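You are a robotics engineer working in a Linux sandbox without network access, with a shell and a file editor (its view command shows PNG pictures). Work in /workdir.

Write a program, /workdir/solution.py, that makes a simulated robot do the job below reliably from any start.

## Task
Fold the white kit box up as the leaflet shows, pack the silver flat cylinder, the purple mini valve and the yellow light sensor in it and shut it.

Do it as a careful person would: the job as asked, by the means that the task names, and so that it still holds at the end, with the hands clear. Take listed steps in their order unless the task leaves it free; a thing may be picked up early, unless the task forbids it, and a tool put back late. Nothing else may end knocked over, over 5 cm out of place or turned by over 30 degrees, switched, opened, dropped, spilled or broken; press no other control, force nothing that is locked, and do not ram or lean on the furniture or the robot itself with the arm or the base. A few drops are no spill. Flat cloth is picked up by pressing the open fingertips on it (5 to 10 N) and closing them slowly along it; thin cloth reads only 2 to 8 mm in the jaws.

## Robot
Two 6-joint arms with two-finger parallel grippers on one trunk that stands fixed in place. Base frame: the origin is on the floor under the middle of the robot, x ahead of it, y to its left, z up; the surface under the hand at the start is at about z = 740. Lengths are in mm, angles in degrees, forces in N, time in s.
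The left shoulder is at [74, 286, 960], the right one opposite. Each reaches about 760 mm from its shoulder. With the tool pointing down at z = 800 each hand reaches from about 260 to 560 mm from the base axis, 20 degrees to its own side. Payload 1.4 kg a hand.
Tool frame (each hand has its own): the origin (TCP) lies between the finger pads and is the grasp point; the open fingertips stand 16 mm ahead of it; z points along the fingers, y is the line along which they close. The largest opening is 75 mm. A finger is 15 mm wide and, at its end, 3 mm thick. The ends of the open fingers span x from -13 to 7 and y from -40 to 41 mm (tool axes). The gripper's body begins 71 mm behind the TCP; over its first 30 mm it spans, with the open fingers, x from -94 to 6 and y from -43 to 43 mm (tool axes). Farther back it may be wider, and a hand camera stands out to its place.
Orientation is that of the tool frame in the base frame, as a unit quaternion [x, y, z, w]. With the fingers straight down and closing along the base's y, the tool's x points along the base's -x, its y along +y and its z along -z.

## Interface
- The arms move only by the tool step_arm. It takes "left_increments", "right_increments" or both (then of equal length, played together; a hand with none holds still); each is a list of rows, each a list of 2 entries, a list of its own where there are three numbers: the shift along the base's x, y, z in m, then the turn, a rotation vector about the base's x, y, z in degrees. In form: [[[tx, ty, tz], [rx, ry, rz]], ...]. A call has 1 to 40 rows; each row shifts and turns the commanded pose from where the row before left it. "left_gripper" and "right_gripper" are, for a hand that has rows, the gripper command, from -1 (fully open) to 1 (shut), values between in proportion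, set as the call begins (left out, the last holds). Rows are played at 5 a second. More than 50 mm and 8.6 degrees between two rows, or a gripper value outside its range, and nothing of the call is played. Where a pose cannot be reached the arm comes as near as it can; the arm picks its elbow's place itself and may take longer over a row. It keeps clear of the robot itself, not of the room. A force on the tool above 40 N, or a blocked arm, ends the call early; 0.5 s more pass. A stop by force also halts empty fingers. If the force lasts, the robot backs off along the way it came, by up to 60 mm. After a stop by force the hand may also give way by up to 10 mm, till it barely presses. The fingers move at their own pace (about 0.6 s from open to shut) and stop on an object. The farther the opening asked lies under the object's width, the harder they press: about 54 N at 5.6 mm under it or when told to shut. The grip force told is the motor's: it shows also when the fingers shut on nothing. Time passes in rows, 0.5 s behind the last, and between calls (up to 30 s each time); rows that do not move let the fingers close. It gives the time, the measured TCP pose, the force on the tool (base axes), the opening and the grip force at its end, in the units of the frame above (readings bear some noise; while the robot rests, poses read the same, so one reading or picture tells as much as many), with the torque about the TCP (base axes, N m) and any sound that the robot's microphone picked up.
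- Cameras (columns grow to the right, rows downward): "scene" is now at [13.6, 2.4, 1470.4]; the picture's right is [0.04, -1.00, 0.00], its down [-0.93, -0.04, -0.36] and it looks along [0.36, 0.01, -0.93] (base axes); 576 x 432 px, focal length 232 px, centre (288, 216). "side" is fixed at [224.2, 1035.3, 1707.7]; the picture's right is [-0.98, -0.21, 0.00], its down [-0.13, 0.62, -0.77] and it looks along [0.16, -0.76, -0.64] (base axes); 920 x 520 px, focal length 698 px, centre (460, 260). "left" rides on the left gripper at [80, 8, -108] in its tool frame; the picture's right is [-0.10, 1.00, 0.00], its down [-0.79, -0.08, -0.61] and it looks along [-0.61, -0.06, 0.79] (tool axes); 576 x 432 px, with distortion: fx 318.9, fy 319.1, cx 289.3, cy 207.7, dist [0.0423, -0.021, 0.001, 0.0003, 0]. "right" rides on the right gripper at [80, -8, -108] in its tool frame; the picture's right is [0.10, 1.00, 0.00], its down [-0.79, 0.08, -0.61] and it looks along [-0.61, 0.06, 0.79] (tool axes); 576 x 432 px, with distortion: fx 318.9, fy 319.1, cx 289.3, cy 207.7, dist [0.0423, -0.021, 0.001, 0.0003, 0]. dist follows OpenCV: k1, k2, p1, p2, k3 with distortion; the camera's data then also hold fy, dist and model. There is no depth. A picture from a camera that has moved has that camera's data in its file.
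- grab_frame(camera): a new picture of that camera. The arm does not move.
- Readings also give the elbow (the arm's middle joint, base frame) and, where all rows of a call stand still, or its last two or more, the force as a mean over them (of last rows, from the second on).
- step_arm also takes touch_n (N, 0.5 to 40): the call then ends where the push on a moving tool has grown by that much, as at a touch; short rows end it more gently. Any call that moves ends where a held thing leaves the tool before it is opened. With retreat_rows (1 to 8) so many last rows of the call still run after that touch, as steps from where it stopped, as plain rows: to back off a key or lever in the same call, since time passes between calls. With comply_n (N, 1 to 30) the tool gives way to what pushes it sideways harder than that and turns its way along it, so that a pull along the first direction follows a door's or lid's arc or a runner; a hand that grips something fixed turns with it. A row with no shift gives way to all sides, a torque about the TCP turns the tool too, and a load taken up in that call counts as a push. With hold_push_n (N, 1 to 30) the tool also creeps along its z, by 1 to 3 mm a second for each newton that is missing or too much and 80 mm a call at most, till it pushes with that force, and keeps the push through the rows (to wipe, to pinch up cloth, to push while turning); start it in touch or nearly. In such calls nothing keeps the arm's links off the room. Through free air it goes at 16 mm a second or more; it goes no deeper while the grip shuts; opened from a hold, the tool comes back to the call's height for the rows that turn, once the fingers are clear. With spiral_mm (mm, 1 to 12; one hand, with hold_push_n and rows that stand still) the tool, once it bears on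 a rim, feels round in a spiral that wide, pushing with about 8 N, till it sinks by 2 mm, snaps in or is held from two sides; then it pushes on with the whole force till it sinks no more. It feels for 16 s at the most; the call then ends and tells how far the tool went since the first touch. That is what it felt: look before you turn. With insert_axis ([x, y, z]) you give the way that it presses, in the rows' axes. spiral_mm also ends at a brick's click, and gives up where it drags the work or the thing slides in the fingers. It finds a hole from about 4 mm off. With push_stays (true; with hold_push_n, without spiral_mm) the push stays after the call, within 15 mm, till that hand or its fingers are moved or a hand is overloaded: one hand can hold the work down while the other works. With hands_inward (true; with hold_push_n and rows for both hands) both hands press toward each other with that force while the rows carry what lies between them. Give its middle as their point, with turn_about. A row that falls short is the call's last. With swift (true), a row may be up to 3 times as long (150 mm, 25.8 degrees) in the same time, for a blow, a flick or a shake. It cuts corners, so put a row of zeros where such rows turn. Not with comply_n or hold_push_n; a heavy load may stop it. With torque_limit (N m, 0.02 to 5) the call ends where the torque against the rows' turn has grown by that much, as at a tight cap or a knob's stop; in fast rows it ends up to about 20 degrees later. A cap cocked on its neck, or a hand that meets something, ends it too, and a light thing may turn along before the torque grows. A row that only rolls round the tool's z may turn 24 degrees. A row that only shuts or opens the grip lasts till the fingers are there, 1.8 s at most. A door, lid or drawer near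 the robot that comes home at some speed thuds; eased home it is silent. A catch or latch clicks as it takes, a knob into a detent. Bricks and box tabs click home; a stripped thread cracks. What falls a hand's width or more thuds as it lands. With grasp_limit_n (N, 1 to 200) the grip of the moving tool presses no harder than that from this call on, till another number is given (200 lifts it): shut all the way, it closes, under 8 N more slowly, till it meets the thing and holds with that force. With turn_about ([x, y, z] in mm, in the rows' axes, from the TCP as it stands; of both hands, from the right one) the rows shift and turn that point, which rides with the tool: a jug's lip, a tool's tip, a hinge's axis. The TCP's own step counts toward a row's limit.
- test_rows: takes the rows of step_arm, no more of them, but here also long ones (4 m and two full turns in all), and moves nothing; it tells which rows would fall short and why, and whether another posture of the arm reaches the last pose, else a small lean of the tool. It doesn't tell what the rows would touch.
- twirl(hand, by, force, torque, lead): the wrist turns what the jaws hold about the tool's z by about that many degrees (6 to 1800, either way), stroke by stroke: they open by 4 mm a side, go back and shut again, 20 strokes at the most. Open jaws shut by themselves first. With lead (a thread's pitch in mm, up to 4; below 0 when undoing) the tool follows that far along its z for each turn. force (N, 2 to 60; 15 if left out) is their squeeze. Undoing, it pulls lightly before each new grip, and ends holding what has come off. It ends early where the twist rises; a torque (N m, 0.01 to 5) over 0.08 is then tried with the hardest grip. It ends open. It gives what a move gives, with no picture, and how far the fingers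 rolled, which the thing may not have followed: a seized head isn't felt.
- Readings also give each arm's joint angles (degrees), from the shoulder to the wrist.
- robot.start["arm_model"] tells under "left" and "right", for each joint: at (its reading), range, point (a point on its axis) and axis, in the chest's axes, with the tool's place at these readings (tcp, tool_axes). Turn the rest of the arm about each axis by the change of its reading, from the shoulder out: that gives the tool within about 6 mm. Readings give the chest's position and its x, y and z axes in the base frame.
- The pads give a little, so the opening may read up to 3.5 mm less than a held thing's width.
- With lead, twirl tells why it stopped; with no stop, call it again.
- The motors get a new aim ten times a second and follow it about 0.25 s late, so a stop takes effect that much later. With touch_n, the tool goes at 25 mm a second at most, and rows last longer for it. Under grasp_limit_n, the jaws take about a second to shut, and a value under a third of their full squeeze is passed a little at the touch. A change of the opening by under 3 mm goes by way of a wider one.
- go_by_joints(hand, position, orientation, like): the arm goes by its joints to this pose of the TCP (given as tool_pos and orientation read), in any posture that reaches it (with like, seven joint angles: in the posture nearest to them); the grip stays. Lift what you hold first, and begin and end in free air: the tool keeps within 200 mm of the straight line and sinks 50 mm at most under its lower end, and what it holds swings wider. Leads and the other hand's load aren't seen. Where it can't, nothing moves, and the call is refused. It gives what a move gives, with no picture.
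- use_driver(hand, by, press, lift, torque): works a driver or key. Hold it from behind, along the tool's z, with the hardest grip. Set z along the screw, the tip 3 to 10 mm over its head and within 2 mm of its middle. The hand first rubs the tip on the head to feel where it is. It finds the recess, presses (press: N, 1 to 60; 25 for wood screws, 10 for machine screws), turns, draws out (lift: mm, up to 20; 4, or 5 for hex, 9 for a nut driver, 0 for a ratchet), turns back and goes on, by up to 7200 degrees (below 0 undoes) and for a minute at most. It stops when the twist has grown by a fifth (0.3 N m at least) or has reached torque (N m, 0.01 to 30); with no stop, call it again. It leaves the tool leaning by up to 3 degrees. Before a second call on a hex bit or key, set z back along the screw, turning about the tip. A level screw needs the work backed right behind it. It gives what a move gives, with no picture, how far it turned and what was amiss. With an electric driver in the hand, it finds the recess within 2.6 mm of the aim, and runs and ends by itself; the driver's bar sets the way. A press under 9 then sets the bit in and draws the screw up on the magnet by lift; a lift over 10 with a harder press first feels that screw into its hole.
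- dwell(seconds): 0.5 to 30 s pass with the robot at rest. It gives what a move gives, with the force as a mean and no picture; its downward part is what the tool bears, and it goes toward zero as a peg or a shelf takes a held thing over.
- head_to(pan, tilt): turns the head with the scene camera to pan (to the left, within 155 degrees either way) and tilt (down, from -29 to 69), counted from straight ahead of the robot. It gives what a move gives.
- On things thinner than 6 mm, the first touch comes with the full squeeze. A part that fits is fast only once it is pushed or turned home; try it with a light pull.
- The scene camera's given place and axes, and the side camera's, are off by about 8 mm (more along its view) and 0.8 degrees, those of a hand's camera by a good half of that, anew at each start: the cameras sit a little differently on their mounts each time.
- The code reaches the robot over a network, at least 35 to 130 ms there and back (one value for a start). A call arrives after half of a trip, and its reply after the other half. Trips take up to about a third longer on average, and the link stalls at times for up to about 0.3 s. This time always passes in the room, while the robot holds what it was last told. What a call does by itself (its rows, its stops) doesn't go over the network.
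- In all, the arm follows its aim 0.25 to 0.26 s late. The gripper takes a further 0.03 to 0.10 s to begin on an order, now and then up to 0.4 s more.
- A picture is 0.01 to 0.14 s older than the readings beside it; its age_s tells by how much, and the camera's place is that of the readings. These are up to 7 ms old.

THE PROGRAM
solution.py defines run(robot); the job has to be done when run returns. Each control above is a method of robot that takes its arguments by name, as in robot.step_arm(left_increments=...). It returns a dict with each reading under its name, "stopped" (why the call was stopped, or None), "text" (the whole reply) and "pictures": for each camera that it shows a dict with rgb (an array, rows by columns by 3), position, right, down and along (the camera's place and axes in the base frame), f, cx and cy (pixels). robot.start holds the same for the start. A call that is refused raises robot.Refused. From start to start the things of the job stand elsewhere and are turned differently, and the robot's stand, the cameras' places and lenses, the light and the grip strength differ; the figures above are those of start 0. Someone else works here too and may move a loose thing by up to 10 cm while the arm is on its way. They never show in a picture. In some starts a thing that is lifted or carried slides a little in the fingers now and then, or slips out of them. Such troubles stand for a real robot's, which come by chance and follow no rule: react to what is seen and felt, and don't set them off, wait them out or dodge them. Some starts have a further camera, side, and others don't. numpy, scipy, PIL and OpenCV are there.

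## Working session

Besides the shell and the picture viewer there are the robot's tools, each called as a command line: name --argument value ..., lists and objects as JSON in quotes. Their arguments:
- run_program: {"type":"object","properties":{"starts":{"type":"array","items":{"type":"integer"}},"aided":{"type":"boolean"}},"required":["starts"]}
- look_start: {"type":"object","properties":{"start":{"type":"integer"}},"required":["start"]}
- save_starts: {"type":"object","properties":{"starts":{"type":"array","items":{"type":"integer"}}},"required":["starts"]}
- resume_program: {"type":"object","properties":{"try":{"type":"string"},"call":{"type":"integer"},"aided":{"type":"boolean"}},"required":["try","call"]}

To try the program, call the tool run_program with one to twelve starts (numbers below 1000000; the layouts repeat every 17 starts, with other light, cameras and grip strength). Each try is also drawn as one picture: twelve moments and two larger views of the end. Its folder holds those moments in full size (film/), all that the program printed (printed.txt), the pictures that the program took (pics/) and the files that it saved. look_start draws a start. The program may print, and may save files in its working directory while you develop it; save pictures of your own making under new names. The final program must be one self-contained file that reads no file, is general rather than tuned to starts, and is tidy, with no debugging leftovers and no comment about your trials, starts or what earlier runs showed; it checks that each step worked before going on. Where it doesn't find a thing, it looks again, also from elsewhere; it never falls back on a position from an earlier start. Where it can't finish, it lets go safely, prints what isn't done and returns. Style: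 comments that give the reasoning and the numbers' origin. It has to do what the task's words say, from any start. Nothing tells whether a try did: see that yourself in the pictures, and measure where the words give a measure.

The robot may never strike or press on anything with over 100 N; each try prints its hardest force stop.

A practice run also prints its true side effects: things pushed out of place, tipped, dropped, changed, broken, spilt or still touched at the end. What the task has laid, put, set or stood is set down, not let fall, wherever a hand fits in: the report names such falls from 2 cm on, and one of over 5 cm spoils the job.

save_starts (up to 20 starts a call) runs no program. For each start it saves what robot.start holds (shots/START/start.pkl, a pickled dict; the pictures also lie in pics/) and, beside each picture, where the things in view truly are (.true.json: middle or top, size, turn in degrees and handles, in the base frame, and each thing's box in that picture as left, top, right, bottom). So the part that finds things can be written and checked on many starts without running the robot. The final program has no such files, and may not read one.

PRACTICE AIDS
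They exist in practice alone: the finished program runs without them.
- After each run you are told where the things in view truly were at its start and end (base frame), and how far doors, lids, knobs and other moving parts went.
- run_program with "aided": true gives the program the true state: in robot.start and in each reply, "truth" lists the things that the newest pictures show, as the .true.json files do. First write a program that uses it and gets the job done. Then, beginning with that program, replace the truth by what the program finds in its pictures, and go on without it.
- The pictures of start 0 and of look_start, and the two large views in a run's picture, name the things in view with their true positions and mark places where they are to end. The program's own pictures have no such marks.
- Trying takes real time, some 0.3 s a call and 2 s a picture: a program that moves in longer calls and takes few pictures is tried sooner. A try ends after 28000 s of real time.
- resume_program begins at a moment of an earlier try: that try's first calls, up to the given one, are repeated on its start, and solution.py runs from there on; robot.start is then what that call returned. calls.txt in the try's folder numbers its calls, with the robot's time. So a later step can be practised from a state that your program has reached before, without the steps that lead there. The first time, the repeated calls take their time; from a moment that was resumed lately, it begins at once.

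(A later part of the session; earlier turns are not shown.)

```bash
cd /workdir; cat src/5_bench.py
```

```text
# ---------------------------------------------------------------------------------------------
# Getting about, looking and calibrating
# ---------------------------------------------------------------------------------------------

# Out to the sides, the hands are clear of the work and of the scene camera's view of it.
PARK = {hand: (np.array([109, 576 * s, 970.0]), tool(80 * s)) for hand, s in SIDE.items()}
# The first head pose shows the whole table; the others are for what is not seen from there.
HEAD_POSES = ((0, 60), (25, 55), (-25, 55), (0, 45), (0, 69))
TABLE_MIDDLE = np.array([450.0, 0.0])


class Bench:
    """The rig with what it knows of the table and the box."""

    def __init__(self, robot):
        self.rig = Rig(robot)
        self.box = self.table = self.head = None
        self.scene_mount = (ZERO, np.eye(3))    # the scene camera's error, in its own axes
        self.lies, self.rough_lies = [], []     # the blank's places during calibration
        self.pins = {}                          # hand: where it presses the box down

    def at(self, point, R=DOWN, force=ZERO):
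        return self.box.at(point, R, force)

    def where(self, hand):
        """The working point, in the box's axes."""
        return self.box.local(self.rig.arms[hand].tip()[0])

    def room(self, hand, p, R, gap=75):
        """How freely the hand stands with its fingertips at p: the least of the degrees left to
        its joints and half the millimetres to the table, the leaflet, the plate and the box."""
        room = joint_room(hand, p, R)
        if room < 0:
            return room
        points = hand_points(gap) @ R.T + p - TIP * R[:, 2]
        clear = min(self.table.clearance(points), points[:, 2].min() - TABLE + 8,
                    self.box.distance(points) + 8)
        return min(room, clear / 2)

    def overhead(self, hand, p, R, height):
        """The pose lifted to a height, and drawn toward the shoulder if it is out of reach there."""
        inward = rot_z(heading(shoulder(hand) - p))[:, 0]
        for share, back in product((1, 0.75, 0.5), range(0, 240, 20)):
            lifted = np.r_[p[:2], max(p[2], TABLE + share * height)] + back * inward
            if joint_room(hand, lifted, R, self.rig.arms[hand].point) > 3:
                return lifted, R
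        return p, R

    def lift_off(self, hand, height):
        """Commands that take off any push and then go up."""
        arm = self.rig.arms[hand]
        self.pins.pop(hand, None)
        p, R = arm.aim
        if p[2] > TABLE + height - 2 and not arm.force.any():
            return []
        return arm.line([(p, R), self.overhead(hand, p, R, min(height, p[2] - TABLE + 40)),
                         self.overhead(hand, p, R, height)])

    def rise(self, hand, height=90):
        commands = self.lift_off(hand, height)
        if commands:
            self.rig.play({hand: commands})

    def travel(self, hand, point, gap=None, height=90):
        """Go up to a safe height, swing across, and come down to the point."""
        arm = self.rig.arms[hand]
        self.rise(hand, height)
        above = self.overhead(hand, *point[:2], height)
        commands = arm.swing(*above)
        if length(above[0] - point[0]) > 1:
            commands += arm.line([point])
        self.rig.play({hand: commands}, None if gap is None else {hand: gap})

    def safe_height(self):
        """40 mm over the highest card."""
        top = max(outline[:, 2].max() for outline in self.box.outlines()) if self.box else TABLE
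        return max(130, top - TABLE + 40)

    def park(self, *hands):
        for hand in hands or SIDE:
            arm = self.rig.arms[hand]
            arm.use([0, 0, TIP])
            if length(arm.aim[0] - PARK[hand][0]) > 40:
                self.travel(hand, PARK[hand], 75, self.safe_height())

    def pin(self, hand, u, v, R, push, z=0):
        """Hold the box down with the shut fingers, on card that lies z above the table."""
        if self.pins.get(hand) == (u, v):
            return
        self.rise(hand)
        self.rig.arms[hand].use([2, 0, TIP])
        self.travel(hand, self.at([u, v, 90], R), 0)
        self.rig.move(hand, self.at([u, v, z + 14], R))
        self.rig.settle(hand)
        self.rig.move(hand, self.at([u, v, z + 2], R), self.at([u, v, z + 3], R, -push * UP), step=4)
        self.pins[hand] = (u, v)

    def scene(self, head=HEAD_POSES[0]):
        if head != self.head:
            self.rig.robot.head_to(pan=head[0], tilt=head[1])
            self.rig.dwell(0.5)
            self.head = head
        view = self.rig.picture('scene')
        view.p, view.R = view.p + view.R @ self.scene_mount[0], view.R @ self.scene_mount[1]
        view.pivot = view.p if self.box is None else self.box.p
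        return view

    def find_blank(self):
        """Find the flat blank anywhere on the table, and the table round it."""
        self.park()
        for head in HEAD_POSES:
            view = self.scene(head)
            box = view.find_box(None, TABLE_MIDDLE, 400, range(0, 360, 4))
            if box:
                self.box, self.table = box, Table(view, box)
                return
        raise Setback('the blank is not in sight')

    def find_box(self):
        """Find the box again, bent as it was last seen, after it has been moved."""
        self.park()
        x, y, yaw = self.box.place
        for head, reach, turn in zip(HEAD_POSES, (150, 300, 300, 300, 300), (45, 180, 180, 180, 180)):
            box = self.scene(head).find_box(self.box.angle, np.array([x, y]), reach,
                                            yaw + np.arange(-turn, turn, 3))
            if box:
                self.box = box
                return
        raise Setback('the box is not in sight')

    def look(self, camera, *guesses):
        """Correct the box's place from a picture, and measure the hinges named in the guesses.

        A fit only finds edges near its start, so there is a guess for each likely outcome.
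        """
        view = self.scene() if camera == 'scene' else self.rig.picture(camera)
        hinges = sorted({name for guess in guesses for name in guess})
        reaches = (5, 3, 2, 2) if camera == 'scene' else (14, 8, 5, 3)
        fit = max((view.fit(self.box.bent(guess), reaches, [6, 6, 1.5, 0.3, 0.3, 2] + [8] * len(hinges),
                            hinges) for guess in guesses or [{}]), key=lambda each: each.support)
        if len(fit.hits) < 40 or fit.share < 0.3:
            raise Setback('the box is not where it was')
        self.box = Box(*fit.box.place, fit.box.angle)
        return self.box.angle

    def first_sights(self, hand):
        """Poses from which the hand's camera sees the blank's middle, wherever it lies."""
        middle = self.at([0, 70 + 50 * SIDE[hand], 0])[0]
        toward = heading(middle - shoulder(hand))
        poses = []
        for turn, roll in ((0, 0), (-35, 0), (35, 0), (0, 60), (0, -60), (-18, 30), (18, -30)):
            # The fingers leave the camera's view free round this line of the tool.
            options = [(middle - R @ [-30, 0, 150], R)
                       for R in (tool(toward + turn, tilt, roll) for tilt in (8, 16, 24, 32, 40))]
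            poses += [pose for pose in options if self.room(hand, *pose) > 12][:1]
        return poses[:4]

    def working_sights(self, hand):
        """Poses round the blank with the wrist turned as it will be in the folding."""
        s = SIDE[hand]
        poses = [(self.box.p + [u, 70 + s * v, z], R) for u, v, z, R in (
            (-40, 150, 190, tool(-40 * s, 5)), (60, 160, 110, tool(-90 * s, 20)),
            (-110, 150, 100, tool(-90 * s, 20)), (-60, 230, 80, rot_x(-45 * s) @ DOWN),
            (60, 200, 70, rot_x(-35 * s) @ DOWN), (-60, 60, 90, rot_x(-20 * s) @ DOWN),
            (0, 40, 110, tool(-45 * s, 25, 60 * s)), (-40, 170, 70, tool(-30 * s, -5)))]
        return [pose for pose in poses if self.room(hand, *pose) > 4]

    def calibrate(self, poses):
        """Fit both arms' errors, the blank's place and the scene camera to sights of the blank."""
        self.lies.append(self.box.place)
        self.rough_lies.append(self.box.place)
        for hand in ('right', 'left'):
            arm, planned, good = self.rig.arms[hand], poses(hand), 0
            for pose in planned:
                self.travel(hand, pose, 75, 70)
                view = self.rig.picture(hand)
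                # Before its first sight the wrist may be 6 degrees off, too far for one fit.
                turns = [(0, 0)] + [(4, 0), (-4, 0), (0, 4), (0, -4)] * (good == 0)
                fit = max((view.fit(self.box.moved(np.r_[ZERO, turn, 0], view.pivot),
                                    (30, 20, 14, 10, 6, 4, 3), [20, 20, 20, 5, 5, 5]) for turn in turns),
                          key=lambda each: len(each.hits))
                if len(fit.hits) > 70 and fit.share > 0.55:
                    arm.add_sight(view, fit, len(self.lies) - 1)
                    self.adjust()
                    good += 1
            self.park(hand)
            if good < max(2, len(planned) / 2):
                raise Setback(f"the {hand} hand's camera does not make out the blank")
        view = self.scene()
        view.pivot = view.p
        fit = view.fit(self.box, (14, 9, 5, 3, 2), [8, 8, 12, 0.8, 0.8, 0.8])
        if fit.share < 0.6:
            raise Setback('the blank has moved')
        turn = self.box.R @ fit.box.R.T
        p, R = self.box.p + turn @ (view.p - fit.box.p), turn @ view.R
        shift, axes = self.scene_mount
        self.scene_mount = (shift + axes @ view.R.T @ (p - view.p), axes @ view.R.T @ R)
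        view.p, view.R = p, R
        self.table = Table(view, self.box)
        return True

    def adjust(self):
        arms, n = list(self.rig.arms.values()), len(ERROR_SIZES)

        def misfit(z):
            lies = z[2 * n:].reshape(-1, 3)
            # The scene camera puts the blank within about 12 mm and 1.5 degrees.
            return np.hstack([arm.misfit(errors, lies) for arm, errors in zip(arms, (z[:n], z[n:2 * n]))]
                             + [((lies - self.rough_lies) / [12, 12, 1.5]).ravel()])

        z = least_squares(misfit, np.hstack([arm.errors for arm in arms] + self.lies),
                          loss='soft_l1', f_scale=2, max_nfev=6).x
        for arm, errors in zip(arms, (z[:n], z[n:2 * n])):
            arm.set_errors(errors)
        self.lies = list(z[2 * n:].reshape(-1, 3))
        self.box = Box(*self.lies[-1])

    def slide_spots(self, path):
        """For each hand, where and how it can best press on the blank all along its path."""
        def poses(hand, u, v, tilt, roll):
            spots = [box.at([u, v, CARD])[0] for box in (path[0], path[len(path) // 2], path[-1])]
            return [(p, tool(heading(p - shoulder(hand)), tilt, roll)) for p in spots]

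        def rated(hand, along):
            for option in product((0, -55, 55), along, (12, 24, 36), (80, -80, 0)):
                way = poses(hand, *option)
                room = min(min(self.room(hand, p + 8 * UP, R, 0), joint_room(hand, p + 60 * UP, R),
                               self.table.inside(*p[:2])[0] / 2, 12) for p, R in way)
                yield option, room, np.array([p + R @ WRIST for p, R in way])

        def merit(pair):
            # The wrists' housings meet when the wrists are about 150 mm apart. The table resists
            # a turn at the pressed panels' corners, so the fingers need a long lever between them.
            (left, left_room, left_wrist), (right, right_room, right_wrist) = pair
            apart = (length(left_wrist - right_wrist).min() - 165) / 3
            return min(left_room, right_room, apart, 7) + (left_room + right_room) / 10 + (
                left[1] - right[1] - left[2] - right[2]) / 60

        left, right = max(product(rated('left', (303, 250, 200, 160)),
                                  rated('right', (-160, -105, -50))), key=merit)
        return {'left': left[0], 'right': right[0]}

    def slide(self, goal):
        """Slide the open blank to goal under both hands' shut fingers, which grip it better than
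        the table does. Returns whether it lies there."""
        if self.lies_at(goal):
            return True
        start, arms = self.box.place, self.rig.arms
        way = np.r_[goal[:2] - start[:2], wrap(goal[2] - start[2])]
        count = int(length(way * [1, 1, 4]) / 15) + 3
        path = [Box(*(start + t * way)) for t in np.linspace(0, 1, count)]
        ways = {}
        for hand, (u, v, tilt, roll) in self.slide_spots(path).items():
            def axes(p):
                return tool(heading(p - shoulder(hand)), tilt, roll)

            self.pin(hand, u, v, self.box.R.T @ axes(self.at([u, v, 0])[0]), 8)
            spots = [box.at([*self.where(hand)[:2], CARD])[0] for box in path]
            # The table drags with half the push, which would leave a soft arm 25 mm behind.
            ways[hand] = [(p, axes(p), 4 * (p - last) / max(length(p - last), 3) - 8 * UP)
                          for last, p in zip(spots, spots[1:])]
        self.rig.play({hand: arms[hand].line(ways[hand], 15) for hand in SIDE})
        for _ in range(4):
            lags = {hand: (arm.aim[0] - arm.tip()[0]) * [1, 1, 0] for hand, arm in arms.items()}
            if max(map(length, lags.values())) < 3:
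                break
            self.rig.play({hand: arm.line([(*arm.aim, arm.force + np.clip(0.15 * lags[hand], -2, 2))])
                           for hand, arm in arms.items()})
        self.rig.play({hand: arm.line([(arm.tip()[0], arm.aim[1], -8 * UP)])
                       for hand, arm in arms.items()})
        self.box = Box(*goal, self.box.angle)
        for hand in SIDE:
            self.rise(hand)
        self.find_box()
        return self.lies_at(goal)

    def lies_at(self, goal, within=7):
        x, y, yaw = self.box.place - goal
        return abs(x) < within and abs(y) < 2 * within and abs(wrap(yaw)) < within / 3
```

```bash
cd /workdir; cat src/6_parts.py
```

```text
# ---------------------------------------------------------------------------------------------
# The three parts
# ---------------------------------------------------------------------------------------------

GRIP_HEIGHT = 4.5               # fingertips over the table in a grasp: just clear of any card
TILTS = (0, 10, -10, 20, -20, 30, -30, 38)  # leans about the closing axis, which keep the pads flat
SLOTS = (44, -44, 0)            # u of the parts in the box: each leaves a finger's room beside it


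def hover(p, R):
    """The fingertips' place from which the hand's camera has a part at p well in view."""
    return p + 55 * (UP - R[:, 2] * [1, 1, 0])


class Packer(Bench):
    """Finds, grasps and sets down the parts."""

    def __init__(self, robot):
        super().__init__(robot)
        self.work_place = self.lid_place = None
        self.slots = {}         # part: its slot in the box
        self.held = None        # hand, part, tilt, the place it came from and the opening

    def in_tray(self, place, margin=0):
        u, v, _ = self.box.local(np.r_[place[:2], TABLE])
        return abs(u) < 90 - margin and abs(v + 0.5) < 77 - margin

    def locate(self, name, view=None):
        """A part's (x, y, yaw). Shade on the card can pass for metal, so bare table comes first."""
        def on_table(x, y):
            return self.table.inside(x, y) > 5

        def off_box(x, y):
            u, v, _ = np.moveaxis(self.box.local(np.dstack([x, y, 0 * x])), 2, 0)
            return on_table(x, y) & ((abs(u) > 125) | (v < -115) | (v > 300))

        if view is None:
            self.park()
        for head in HEAD_POSES:
            if view is None or head != HEAD_POSES[0]:
                view = self.scene(head)
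            for allowed in (off_box, on_table):
                place = view.find_part(name, TABLE_MIDDLE, 750, allowed)
                if place is not None:
                    return place
        raise Setback(f'the {name} is not in sight')

    def spy(self, hand, name, near, reach):
        """The part's place as the hand's camera sees it."""
        place = self.rig.picture(hand).find_part(name, near[:2], reach,
                                                 ignore=self.rig.arms[hand].finger_mask())
        if place is None:
            raise Setback(f'the {name} is not where it was')
        return place

    def grips(self, hand, name, place, spare):
        """(room, tilt, R) of each way to have the fingers round a part, spare mm wider than it."""
        p, gap = np.r_[place[:2], TABLE + GRIP_HEIGHT + CARD * self.in_tray(place)], PARTS[name][1][1] + spare
        options = []
        for tilt, turn in product(TILTS, (0, 180)):
            R = tool(place[2] + turn, tilt)
            room = min(self.room(hand, at, R, gap) for at in (p, p + 25 * UP, hover(p, R)))
            if room > 3:
                options.append((min(room, 10), tilt, R))
        return options

    def drops(self, hand, name):
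        """(room, tilt, R, place) of each way to set a part into a free slot of the box."""
        free = [u for u in SLOTS if u not in [at for part, at in self.slots.items() if part != name]]
        places = [np.r_[self.at([u, v, 0])[0][:2], self.box.place[2] + 90]
                  for u in free for v in (0, 15 * SIDE[hand])]
        return [(*grip, place) for place in places for grip in self.grips(hand, name, place, 8)]

    def drag(self, hand, name, place):
        """Where no grasp fits, draw the part toward the middle of the arm's reach under the shut
        fingers, which grip it better than the table does."""
        top = np.r_[place[:2], TABLE + PARTS[name][1][2]]
        way = rot_z(heading([400, 400 * SIDE[hand]] - place[:2]))[:, 0]
        toward = heading(top - shoulder(hand))
        R = max((tool(toward + turn, tilt) for tilt in (20, 30, 38, 0, -20, -35)
                 for turn in (0, 45, -45, 90, -90)),
                key=lambda R: min(self.room(hand, top, R, 0), self.room(hand, top + 70 * way, R, 0),
                                  self.room(hand, hover(top, R), R), 10))
        self.travel(hand, (hover(top, R), R), 75, self.safe_height())
        top[:2] = self.spy(hand, name, place, 110)[:2]
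        if length(top[:2] - place[:2]) > 25:
            return
        self.rig.move(hand, (top + 15 * UP, R), gap=0, wait=3)
        self.rig.settle(hand)
        self.rig.move(hand, (top, R), (top, R, -5 * UP), step=4)
        self.rig.move(hand, (top + 70 * way, R, 2 * way - 5 * UP), step=10)
        self.rig.move(hand, (self.rig.arms[hand].tip()[0], R))
        self.rise(hand)

    def pick(self, hand, name, place, merit):
        """Grasp the part, in the way that merit(room, tilt) likes best. It is looked at again from
        each new pose over it, since someone may have moved it."""
        arm, width = self.rig.arms[hand], PARTS[name][1][1]
        arm.use([0, 0, TIP])
        steady = False
        for looks in range(5):
            spare = 12 if self.in_tray(place) else 24
            options = self.grips(hand, name, place, spare)
            if not options:
                self.drag(hand, name, place)
                return False
            _, tilt, R = max(options, key=lambda option: merit(*option[:2])
                             + np.trace(option[2].T @ arm.aim[1]) * (looks > 0))
            p = np.r_[place[:2], TABLE + CARD * self.in_tray(place)]
            turn = length(rotation_vector(R.T @ arm.aim[1]))
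            if steady and turn < 22:
                break
            height = 55 if looks and turn < 45 and not self.in_tray(place) else self.safe_height()
            self.travel(hand, (hover(p, R), R), 75, height)
            seen = self.spy(hand, name, place, 110)
            steady = length(seen[:2] - place[:2]) < 15 and abs(wrap(seen[2] - place[2], 180)) < 12
            place = seen
        else:
            raise Setback(f'the {name} does not show a steady place')
        self.rig.move(hand, (p + 32 * UP, R), gap=width + spare)
        self.rig.settle(hand)
        self.rig.move(hand, (p, R), (p, R, -3 * UP), step=6)
        floor = arm.tip()[0][2]
        if floor > p[2] + 10:
            raise Setback(f'a finger has landed on the {name}')
        grip = np.r_[p[:2], floor + GRIP_HEIGHT]
        self.rig.move(hand, (grip, R))
        gap = self.rig.pinch(hand, (grip, R), 45)
        if gap < 12:
            raise Setback(f'the jaws missed the {name}')
        self.held = (hand, name, tilt, (grip, R), gap)
        self.rig.move(hand, (grip + 20 * UP, R), step=8)
        return True

    def put(self, p, R, height):
        """Carry the held part at that height and set it down, the fingertips ending at p."""
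        hand, name, _, _, gap = self.held
        arm = self.rig.arms[hand]
        self.travel(hand, (p + 50 * UP, R), height=height)
        self.rig.move(hand, (p + 28 * UP, R))
        self.rig.settle(hand)
        if arm.gap < 12:
            raise Setback(f'the {name} has slipped out')
        # The push brings it flat on the floor even if it has slid or swung in the fingers.
        self.rig.move(hand, (p, R), (p, R, -3 * UP), step=6)
        self.held = None
        self.rig.open(hand, gap + 10, (np.r_[p[:2], max(p[2], arm.tip()[0][2])], R))
        self.rig.move(hand, self.overhead(hand, p, R, 30), self.overhead(hand, p, R, 60), step=15)

    def in_the_way(self, place, margin=0):
        """Whether a part there would be met by the blank as it slides, or by the low hands."""
        p = np.r_[place[:2], TABLE]
        for where, (wide, front, back) in ((self.work_place, (175, -235, 345)),
                                           (self.lid_place, (125, -130, 430))):
            u, v, _ = Box(*where).local(p)
            if np.hypot(max(abs(u) - wide, 0), max(front - v, v - back, 0)) < 40 + margin:
                return True
        way = self.work_place - self.box.place
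        return any(Box(*(self.box.place + t * way), self.box.angle).distance(p[None]) < 38 + 25 * t + margin
                   for t in np.linspace(0.1, 1, 10) if not self.tray_done())

    def tray_done(self):
        return self.box.angle['inner'] > 80

    def set_aside(self, name, place, others):
        """Move a part to the nearest bare place that is out of the way and easy to reach."""
        hand = self.nearer_hand(place)
        if not self.pick(hand, name, place, lambda room, tilt: room - abs(tilt) / 5):
            return
        tilt, origin = self.held[2], self.held[3][0]
        spots = [np.array([x, y * SIDE[hand]]) for x in range(200, 540, 20) for y in range(260, 640, 20)]
        for spot in sorted(spots, key=lambda spot: length(spot - origin[:2])):
            radial = spot - shoulder(hand)[:2]
            if (250 < length(radial) < 420 and self.table.inside(*spot)[0] > 45
                    and all(length(spot - other[:2]) > 90 for other in others)
                    and not self.in_the_way(spot, 15)):
                # Lying along the arm's reach, it can later be grasped at any lean.
                p, R = np.r_[spot, TABLE + GRIP_HEIGHT], tool(heading(radial), tilt)
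                if min(self.room(hand, p + z * UP, R) for z in (0, 55)) > 6:
                    return self.put(p, R, 50 if self.safe_height() < 140 else self.safe_height())
        raise Setback(f'there is no free place for the {name}')

    @staticmethod
    def nearer_hand(place):
        return 'left' if place[1] > 0 else 'right'

    def clear_the_way(self):
        """Set one part aside that lies in the way. Returns whether there was none."""
        self.park()
        view = self.scene()
        places = {name: self.locate(name, view) for name in PARTS}
        for name, place in places.items():
            if self.in_the_way(place):
                self.set_aside(name, place, [p for other, p in places.items() if other != name])
                return False
        return True

    def pack(self, name):
        """Returns whether the part is seen to lie in the box."""
        place = self.locate(name)
        hand = self.nearer_hand(place)
        drops = self.drops(hand, name)

        def suits(drop, tilt):
            # The left hand reaches the far slot worst, so the right hand fills that one first.
            far = self.box.local(np.r_[drop[3][:2], TABLE])[0] * (hand == 'right')
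            return drop[0] - abs(drop[1] - tilt) / 3 + far / 20

        def best(tilt):
            # Set down within 12 degrees of its lean in the grasp, a part lies flat to 7 mm.
            near = [drop for drop in drops if abs(drop[1] - tilt) <= 12]
            return max(near, key=lambda drop: suits(drop, tilt), default=None)

        def merit(room, tilt):
            return -99 if best(tilt) is None else room + suits(best(tilt), tilt) - abs(tilt) / 10

        if max((merit(*grip[:2]) for grip in self.grips(hand, name, place, 24)), default=0) < -90:
            self.set_aside(name, place, [self.locate(other) for other in PARTS
                                         if other != name and other not in self.slots])
            return False
        if not self.pick(hand, name, place, merit):
            return False
        if best(self.held[2]) is None:
            raise Setback(f'the {name} is held at a lean that does not suit the box')
        _, _, R, slot = best(self.held[2])
        # The right hand comes in over the front wall, the left one over the raised lid.
        self.put(np.r_[slot[:2], TABLE + CARD + GRIP_HEIGHT], R,
                 90 if hand == 'right' else self.safe_height())
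        self.rig.move(hand, self.overhead(hand, *self.rig.arms[hand].aim, 85))
        self.rig.open(hand, 75)
        if not self.in_tray(self.spy(hand, name, slot, 40), 18):
            return False
        self.slots[name] = min(SLOTS, key=lambda u: abs(u - self.box.local(np.r_[slot[:2], TABLE])[0]))
        return True
```

```bash
cd /workdir; sed -n 1,330p src/7_fold.py
```

```text
# ---------------------------------------------------------------------------------------------
# Folding
# ---------------------------------------------------------------------------------------------
# Way points are in the box's axes; the hinges' and edges' numbers are those of make_panels().
# Angles to fold to follow from how this card springs back: folded to 40, 90 or 150 degrees it
# comes to rest at about 13, 45 or 80, and 15 s of holding add another 9.

def polar(angle):
    """Along and across a panel that has risen by angle about a hinge along v."""
    return np.array([cos(angle), 0, sin(angle)]), np.array([-sin(angle), 0, cos(angle)])


def inner_wall(angles, r=48.1):
    """The point r along the inner wall at these angles of front, top and inner, with the wall's
    direction and its normal."""
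    total = np.cumsum(angles)
    ways = np.c_[0 * total, -cos(total), sin(total)]
    return np.array([-10, -81.5, 1.5]) + [48, 6.9, r] @ ways, ways[2], np.cross(ways[2], [1, 0, 0])


class Job(Packer):
    """Each step returns whether it is seen to have worked, and may be called again if not."""

    def expect(self, angles):
        self.box = self.box.bent(angles)

    def overhangs(self):
        return self.box.p[0] - 140 < self.table.edge + 2

    def over_side(self, s, v, guesses):
        """Bring the right hand's outer finger over a side's edge, look, and return its axes.

        The hand leans outward a little so that the inner finger stays off the card, and toward
        the lid so that its wrist stays clear of the other arm.
        """
        R = rot_y(8 if s > 0 else -6) @ tool(90, 20)
        self.rig.arms['right'].use([4, -s * 28, TIP + 1])
        self.travel('right', self.at([149 * s, v, 85], R), 56, 85)
        self.look('right', *[{named('side', s): angle} for angle in guesses])
        return R

    def loosen_side(self, s):
        """Break the side's crease, so that its edge stands off the table.

        A fingertip can't lift the short, stiff side while it lies flat. So the left hand pins the
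        side, and the right one lifts the whole blank by its opposite edge, a lever five times as long.
        """
        rig, name, M = self.rig, named('side', s), np.array([-s, 1, 1])
        self.pin('left', 116 * s, 5, tool(-70 if s > 0 else -90, 30), 20)
        R = self.over_side(-s, -20, [self.box.angle[named('side', -s)]])
        offset = ZERO

        def to(p, force=ZERO):
            return self.at(M * p + offset, R, M * force)

        def arc(angle, press, lift):
            along, across = polar(angle)
            return to([-91.5, -20, 0] + 231.5 * along, lift * across - press * along)

        rig.move('right', to([150, -20, 22]))
        rig.settle('right')
        # A flat edge is only caught with the fingertip pressed on the table beside it.
        down = -UP * (self.box.angle[named('side', -s)] < 6)
        rig.move('right', to([148, -20, 2] + 3 * down), to([148, -20, 2] + 2 * down, 4 * down), step=5)
        rig.move('right', to([139, -20, 2] + 2 * down, [-3, 0, 0] + 3 * down),
                 to([139, -20, 2] + 2 * down, [-6, 0, 0] + 2 * down), step=4)
        offset = np.clip(self.where('right') - M * [140, -20, 0], -6, 6) * [1, 1, 0]
        rig.move('right', arc(2, 6, 0.4), arc(5, 6, 1), step=5)
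        rig.move('right', *[arc(a, 6, 1.5) for a in np.linspace(10, 40, 5)], step=12)
        rig.move('right', *[arc(a, 4, 0) for a in np.linspace(32, 10, 4)], arc(7, 2, 0), step=20)
        offset = ZERO
        rig.move('right', to([152, -20, 25]), to([150, -20, 85]), to([120, -130, 110]))
        self.rise('left', 80)
        self.travel('left', self.at([0, 160, 110], tool(-80, 30)))
        self.over_side(s, -45, (0, 14))
        self.travel('right', self.at([0, -150, 110], R))
        return self.box.angle[name] > 6

    def fold_side(self, s):
        """The pad carries the edge up, then pushes the wall in as far as the ears' roots allow."""
        rig, name, M = self.rig, named('side', s), np.array([s, 1, 1])
        self.pin('left', -15, 45, rot_x(-30) @ DOWN, 22)
        upright = self.over_side(s, -45, [self.box.angle[name]])
        start = self.box.angle[name]

        def to(p, force=ZERO, lean=0):
            return self.at(M * p, rot_y(s * lean) @ upright, M * force)

        def edge(angle, press, lift):
            along, across = polar(angle)
            return to([91.5, -45, -6.5] + 48.5 * along - 1.5 * across, lift * across - press * along)

        def face(angle, r, push, lean=0):
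            along, across = polar(angle)
            return to([91.5, -45, 1.5] + r * along - 1.5 * across, push * across, lean)

        rig.move('right', to([149, -45, 22]))
        rig.settle('right')
        if start < 6:       # a flat side that overhangs the table: the pad grips it by friction
            rig.move('right', to([148, -45, -3], -2 * UP), step=5)
            rig.move('right', to([138, -45, -3], [-3, 0, -2]), to([138, -45, -3], [-8, 0, -1]), step=4)
            rig.move('right', edge(8, 8, 2.5), edge(15, 7, 3.5), edge(23, 5, 4), step=4)
        elif start < 25:
            rig.move('right', to([148, -45, 1]), step=5)
            rig.move('right', to([138, -45, 1], [-1, 0, 0]), to([138, -45, 2], [-5, 0, 0]), step=4)
            rig.move('right', edge(20, 4, 2), step=6)
        rise = [edge(*each) for each in ((32, 3, 4), (45, 2, 4.5), (60, 1, 4.5), (75, 0, 4.5), (90, 0, 4.2))]
        rig.move('right', *rise[int(np.clip((start - 25) / 15, 0, 4)):], step=6)
        rig.move('right', face(110, 39, 4), face(130, 38, 4.5, 5), face(145, 38, 9, 8), step=6)
        rig.dwell(20)
        rig.move('right', face(120, 42, 2, 5), face(95, 42, 0), face(70, 46, 0), step=10)
        self.rise('right', 85)
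        # The ears' roots bear on the flat walls in the overfold and are left splayed out.
        self.expect({named(ear, s): -12 for ear in ('front ear', 'back ear')})
        return self.look('right', {name: 87}, {name: 65}, {name: 40}, {name: start})[name] > 80

    def fold_ear(self, hand, s):
        """Pinch the ear and wind it in with the wrist; a push would only tip the soft side over."""
        rig, t = self.rig, SIDE[hand]
        name, side, M = named('back ear' if t > 0 else 'front ear', s), named('side', s), np.array([s, t, 1])
        if self.pins.get(OTHER[hand]) != (-30, -106 * t):
            self.rise(OTHER[hand], 100)
            self.travel(hand, self.at([-30, 190 * t, 125], tool(-30 * t, 10)), height=100)
        self.pin(OTHER[hand], -30, -106 * t, rot_x(25 * t) @ DOWN, 15)
        rig.arms[hand].use([0, 0, TIP])

        def to(angle, z=35, wrist=None):
            def along(a):
                return M * [-sin(a), cos(a), 0]
            hinge = M * [91.5 + 40 * cos(self.box.angle[side]), 78.3, z]
            # High over the far ear the hand has to lean to be in reach.
            R = tool(heading(-s * along(angle if wrist is None else wrist)), max(z - 60, 0) / 3 * (s > 0))
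            return self.at(hinge + (42 if s > 0 else 36) * along(angle), R)

        # The wrist's roll doesn't span the whole fold, so it may start askew and draw the ear round.
        start = self.box.angle[name]
        wrist = next((a for a in np.arange(start, start + 70, 3)
                      if joint_room(hand, *to(start, 95, a)[:2]) > 10), start + 70)
        self.travel(hand, to(start, 95, wrist), 36)
        start = self.look(hand, {name: start, side: self.box.angle[side]})[name]
        rig.move(hand, to(start, 62, wrist))
        rig.settle(hand)
        rig.move(hand, to(start, 35, wrist), step=10)
        if self.where(hand)[2] > 44:
            raise Setback(f'a finger has landed on the {name}')
        rig.pinch(hand, to(wrist), 20)
        rig.move(hand, *[to(a) for a in np.linspace(wrist, 155, 13)[1:]], turn=7)
        rig.dwell(14)
        rig.move(hand, *[to(a) for a in np.linspace(155, 90, 6)[1:]], turn=7)
        rig.open(hand, 36)
        rig.move(hand, to(90, 60), to(90, 95))
        # An ear short of square would stand in the way of its wall.
        return self.look(hand, *[{name: a, side: self.box.angle[side]} for a in (90, 72, 45, start)])[name] > 84

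    def pin_for_front(self):
        if self.pins.get('left') != (0, 62):
            self.rise('left', 100)
            self.travel('right', self.at([0, -190, 130], rot_x(30) @ DOWN), height=100)
        self.pin('left', 0, 62, tool(-90, 34), 22)

    def loosen_front(self):
        """Lift the inner wall's free end by friction, so that the front wall stays off the table."""
        rig, R, offset = self.rig, rot_x(45) @ DOWN, ZERO
        self.pin_for_front()
        rig.arms['right'].use([1, -10, TIP])

        def to(v, z, force=ZERO):
            return self.at([-10, v, z], R, force)

        def arc(angle, press, lift):
            p, along, across = inner_wall([angle, 0, 0])
            return self.at(p + offset, R, lift * across - press * along)

        self.travel('right', to(-195, 90), 20)
        self.look('right')
        rig.move('right', to(-195, 22))
        rig.settle('right')
        rig.move('right', to(-194, 1), to(-194, 2, -4 * UP), step=5)
        rig.move('right', to(-184, 2, [0, 3, -3]), to(-184, 2, [0, 8, -2]), step=4)
        offset = np.clip(self.where('right') - [-10, -184.5, 0], -6, 6) * [1, 1, 0]
        rig.move('right', arc(4, 8, 0.5), arc(10, 8, 1.5), step=5)
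        rig.move('right', arc(20, 8, 2), arc(30, 7, 2), arc(45, 6, 2), step=8)
        rig.move('right', arc(35, 3, 1), arc(22, 1, 0), step=10)
        rig.move('right', to(-198, 35), to(-195, 90))
        return self.look('right', {'front': 14}, {'front': 0})['front'] > 7

    def raise_front(self):
        """With a finger under it, bring the front wall up against the ears and bend its top over."""
        rig, start = self.rig, self.box.angle['front']
        self.pin_for_front()
        rig.arms['right'].use([1, -10, TIP])

        def edge(angles, lean, push, short=0):
            p, _, across = inner_wall(angles)
            R = rot_x(lean) @ DOWN
            return self.at(p - 1.5 * across + R @ [0, -short, 11], R, push * across)

        def face(angles, push):
            p, _, across = inner_wall(angles, 37)
            return self.at(p - 1.5 * across, rot_x(10) @ DOWN, push * across)

        self.travel('right', self.at([-10, -198, 35 + start], rot_x(45) @ DOWN), 20, 60)
        rig.move('right', edge([start, 0, 0], 40, 0, 8), step=8)
        rig.move('right', edge([start, 0, 0], 40, 0), edge([30, 6, 6], 32, 2), edge([45, 7, 7], 25, 2),
                 edge([60, 7, 7], 18, 2), edge([75, 7, 7], 10, 2), face([90, 7, 7], 2.2), step=8)
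        rig.move('right', face([90, 20, 14], 3.5), face([90, 35, 25], 4), face([90, 50, 40], 4.5), step=6)
        rig.dwell(5)
        rig.move('right', face([90, 35, 25], 2), face([80, 25, 20], 1), face([60, 20, 15], 0),
                 face([40, 15, 10], 0), step=12)
        self.rise('right', 115)
        return self.look_at_front()['front'] > 35

    def look_at_front(self):
        self.rig.arms['right'].use([0, 0, TIP])
        self.travel('right', self.at([-10, -165, 130], rot_x(15) @ DOWN), 55, 115)
        return self.look('right', *[dict(zip(('front', 'top', 'inner'), angles)) for angles in (
            (14, 0, 0), (35, 10, 8), (52, 24, 18), (62, 36, 34), (68, 45, 55), (90, 76, 103))])

    def roll_front(self):
        """Roll the inner wall over the ears, and push its tabs into the floor's slots."""
        rig, arm = self.rig, self.rig.arms['right']
        self.pin_for_front()
        start = [self.box.angle[name] for name in ('front', 'top', 'inner')]

        def face(angles, lean, push, short=0, up=0):
            p, _, across = inner_wall(angles, 37)
            return self.at(p - (1.5 + short + 5 * abs(across[1])) * across + up * UP,
                           rot_x(lean) @ DOWN, push * across)

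        if start[2] < 80:
            # The inner finger lays the inner wall level; the outer one comes down outside the front.
            arm.use([1, 27.5, TIP])
            self.travel('right', face(start, 10, 0, 12, 35), 55, 115)
            rig.move('right', face(start, 10, 0, 10))
            rig.move('right', face(start, 10, 0), face([72, 30, 22], 10, 1), face([90, 36, 28], 8, 2), step=8)
            rig.move('right', face([90, 45, 35], 4, 3.5), face([90, 55, 45], 0, 4.5), step=6)
            # The jaws narrow as they sink, which wipes the inner wall down and back.
            for gap, z, push in ((44, 35, 5), (30, 20, 9), (30, 10, 7)):
                arm.use([1, -gap / 2, TIP])
                rig.move('right', self.at([-10, -85, z], DOWN, -push * UP), gap=gap, step=4, wait=2,
                         grasp_limit_n=200)
            arm.use([1, -5, TIP])
            rig.pinch('right', self.at([-10, -85, 10], DOWN, -UP), 40, step=4)
            rig.open('right', 30, self.at([-10, -88, 12]))
            arm.use([1, 0, TIP])
        else:
            arm.use([1, 0, TIP])
            self.travel('right', self.at([-10, -78, 85]), 30)
        # The tabs now stand on their slots' rims. A light pinch lets the wall slide down into them.
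        self.expect({'front': 90, 'top': 82, 'inner': 98})
        for squeeze in (12, 20):
            rig.move('right', self.at([-10, -80, 24]), gap=20)
            rig.settle('right')
            if rig.pinch('right', self.at([-10, -80, 24]), squeeze) < 5:
                break
            rig.move('right', self.at([-10, -80, 14], DOWN, -squeeze * UP), step=4)
            rig.move('right', arm.tip())
            if rig.clicks >= 2:
                break
        rig.open('right', 24)
        self.rise('right', 100)
        if rig.clicks < 2:
            self.look_at_front()
        return rig.clicks >= 2

    def shift_tray(self):
        """Slide the tray by its front wall to where the left hand reaches both of the lid's wings."""
        rig = self.rig
        if self.lies_at(self.lid_place, 9):
            return True
        self.travel('left', self.at([0, 250, 130], rot_x(-45) @ DOWN), height=100)
        rig.arms['right'].use([1, 0, TIP])
        self.travel('right', self.at([-10, -78, 85]), 30)
        self.look('right')
        rig.move('right', self.at([-10, -78, 26]))
        if rig.pinch('right', self.at([-10, -78, 26]), 25) < 5:
            raise Setback('the jaws missed the front wall')
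        self.box = Box(*self.lid_place, self.box.angle)
        rig.move('right', self.at([-10, -78, 26]), step=12, turn=3)
        rig.settle('right')
        rig.open('right', 30)
        rig.move('right', self.at([-10, -78, 85]))
        self.look('right')
        return self.lies_at(self.lid_place, 9)

    def pin_for_lid(self):
        self.pin('right', 0, -15, tool(90, 35), 20)

    def look_at_lid(self, *guesses):
        """The scene camera sees the whole lid, of which the working hand sees only an edge."""
        return self.look('scene', *[{**{name: self.box.angle[name] for name in ('back', 'lid', 'flap')},
                                     **guess} for guess in guesses or [{}]])

    def loosen_lid(self):
        """Lift the flap's free end by friction, so that it stays off the table."""
        rig, R, offset = self.rig, rot_x(-45) @ DOWN, ZERO
        self.pin_for_lid()
        rig.arms['left'].use([1, 12, TIP])

        def to(v, z, force=ZERO):
            return self.at([30, v, z] + offset, R, force)

        def arc(angle, press, lift):
            along, across = (way[[1, 0, 2]] for way in polar(angle))
            # The long strip bows as it rises, which shortens its chord.
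            _, v, z = [0, 81.5, 1.5] + (242 - angle**2 / 250) * along
            return to(v, z, lift * across - press * along)

        self.travel('left', to(335, 90), 24)
        self.look('left')
        rig.move('left', to(335, 22))
        rig.settle('left')
        rig.move('left', to(331, 1), to(331, 2, -2 * UP), step=5)
        rig.move('left', to(323, 2, [0, -1, -1.5]), to(323, 2, [0, -3, -1.5]), to(323, 2, [0, -5, -1]), step=2)
        offset = np.clip(self.where('left') - [30, 323.5, 0], -6, 6) * [1, 1, 0]
        rig.move('left', arc(2, 5, 0.5), arc(5, 4.5, 1), step=5)
        rig.move('left', arc(12, 4, 1), arc(22, 3.5, 1), arc(32, 3.5, 1), step=12)
        rig.move('left', arc(22, 3, 0.5), arc(12, 2, 0), step=15)
        offset = ZERO
        rig.move('left', to(350, 45), to(345, 100))
        self.look('left', {'lid': 9}, {'lid': 0})
        return self.flap_height() > 15

    def flap_height(self):
        return self.box.spot('flap', [0, 323.5, 0])[0][2] - TABLE

    def raise_lid(self):
        """Take the flap between the fingers and bring the back wall up square with the lid on it."""
        rig, arm = self.rig, self.rig.arms['left']
        self.pin_for_lid()
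```

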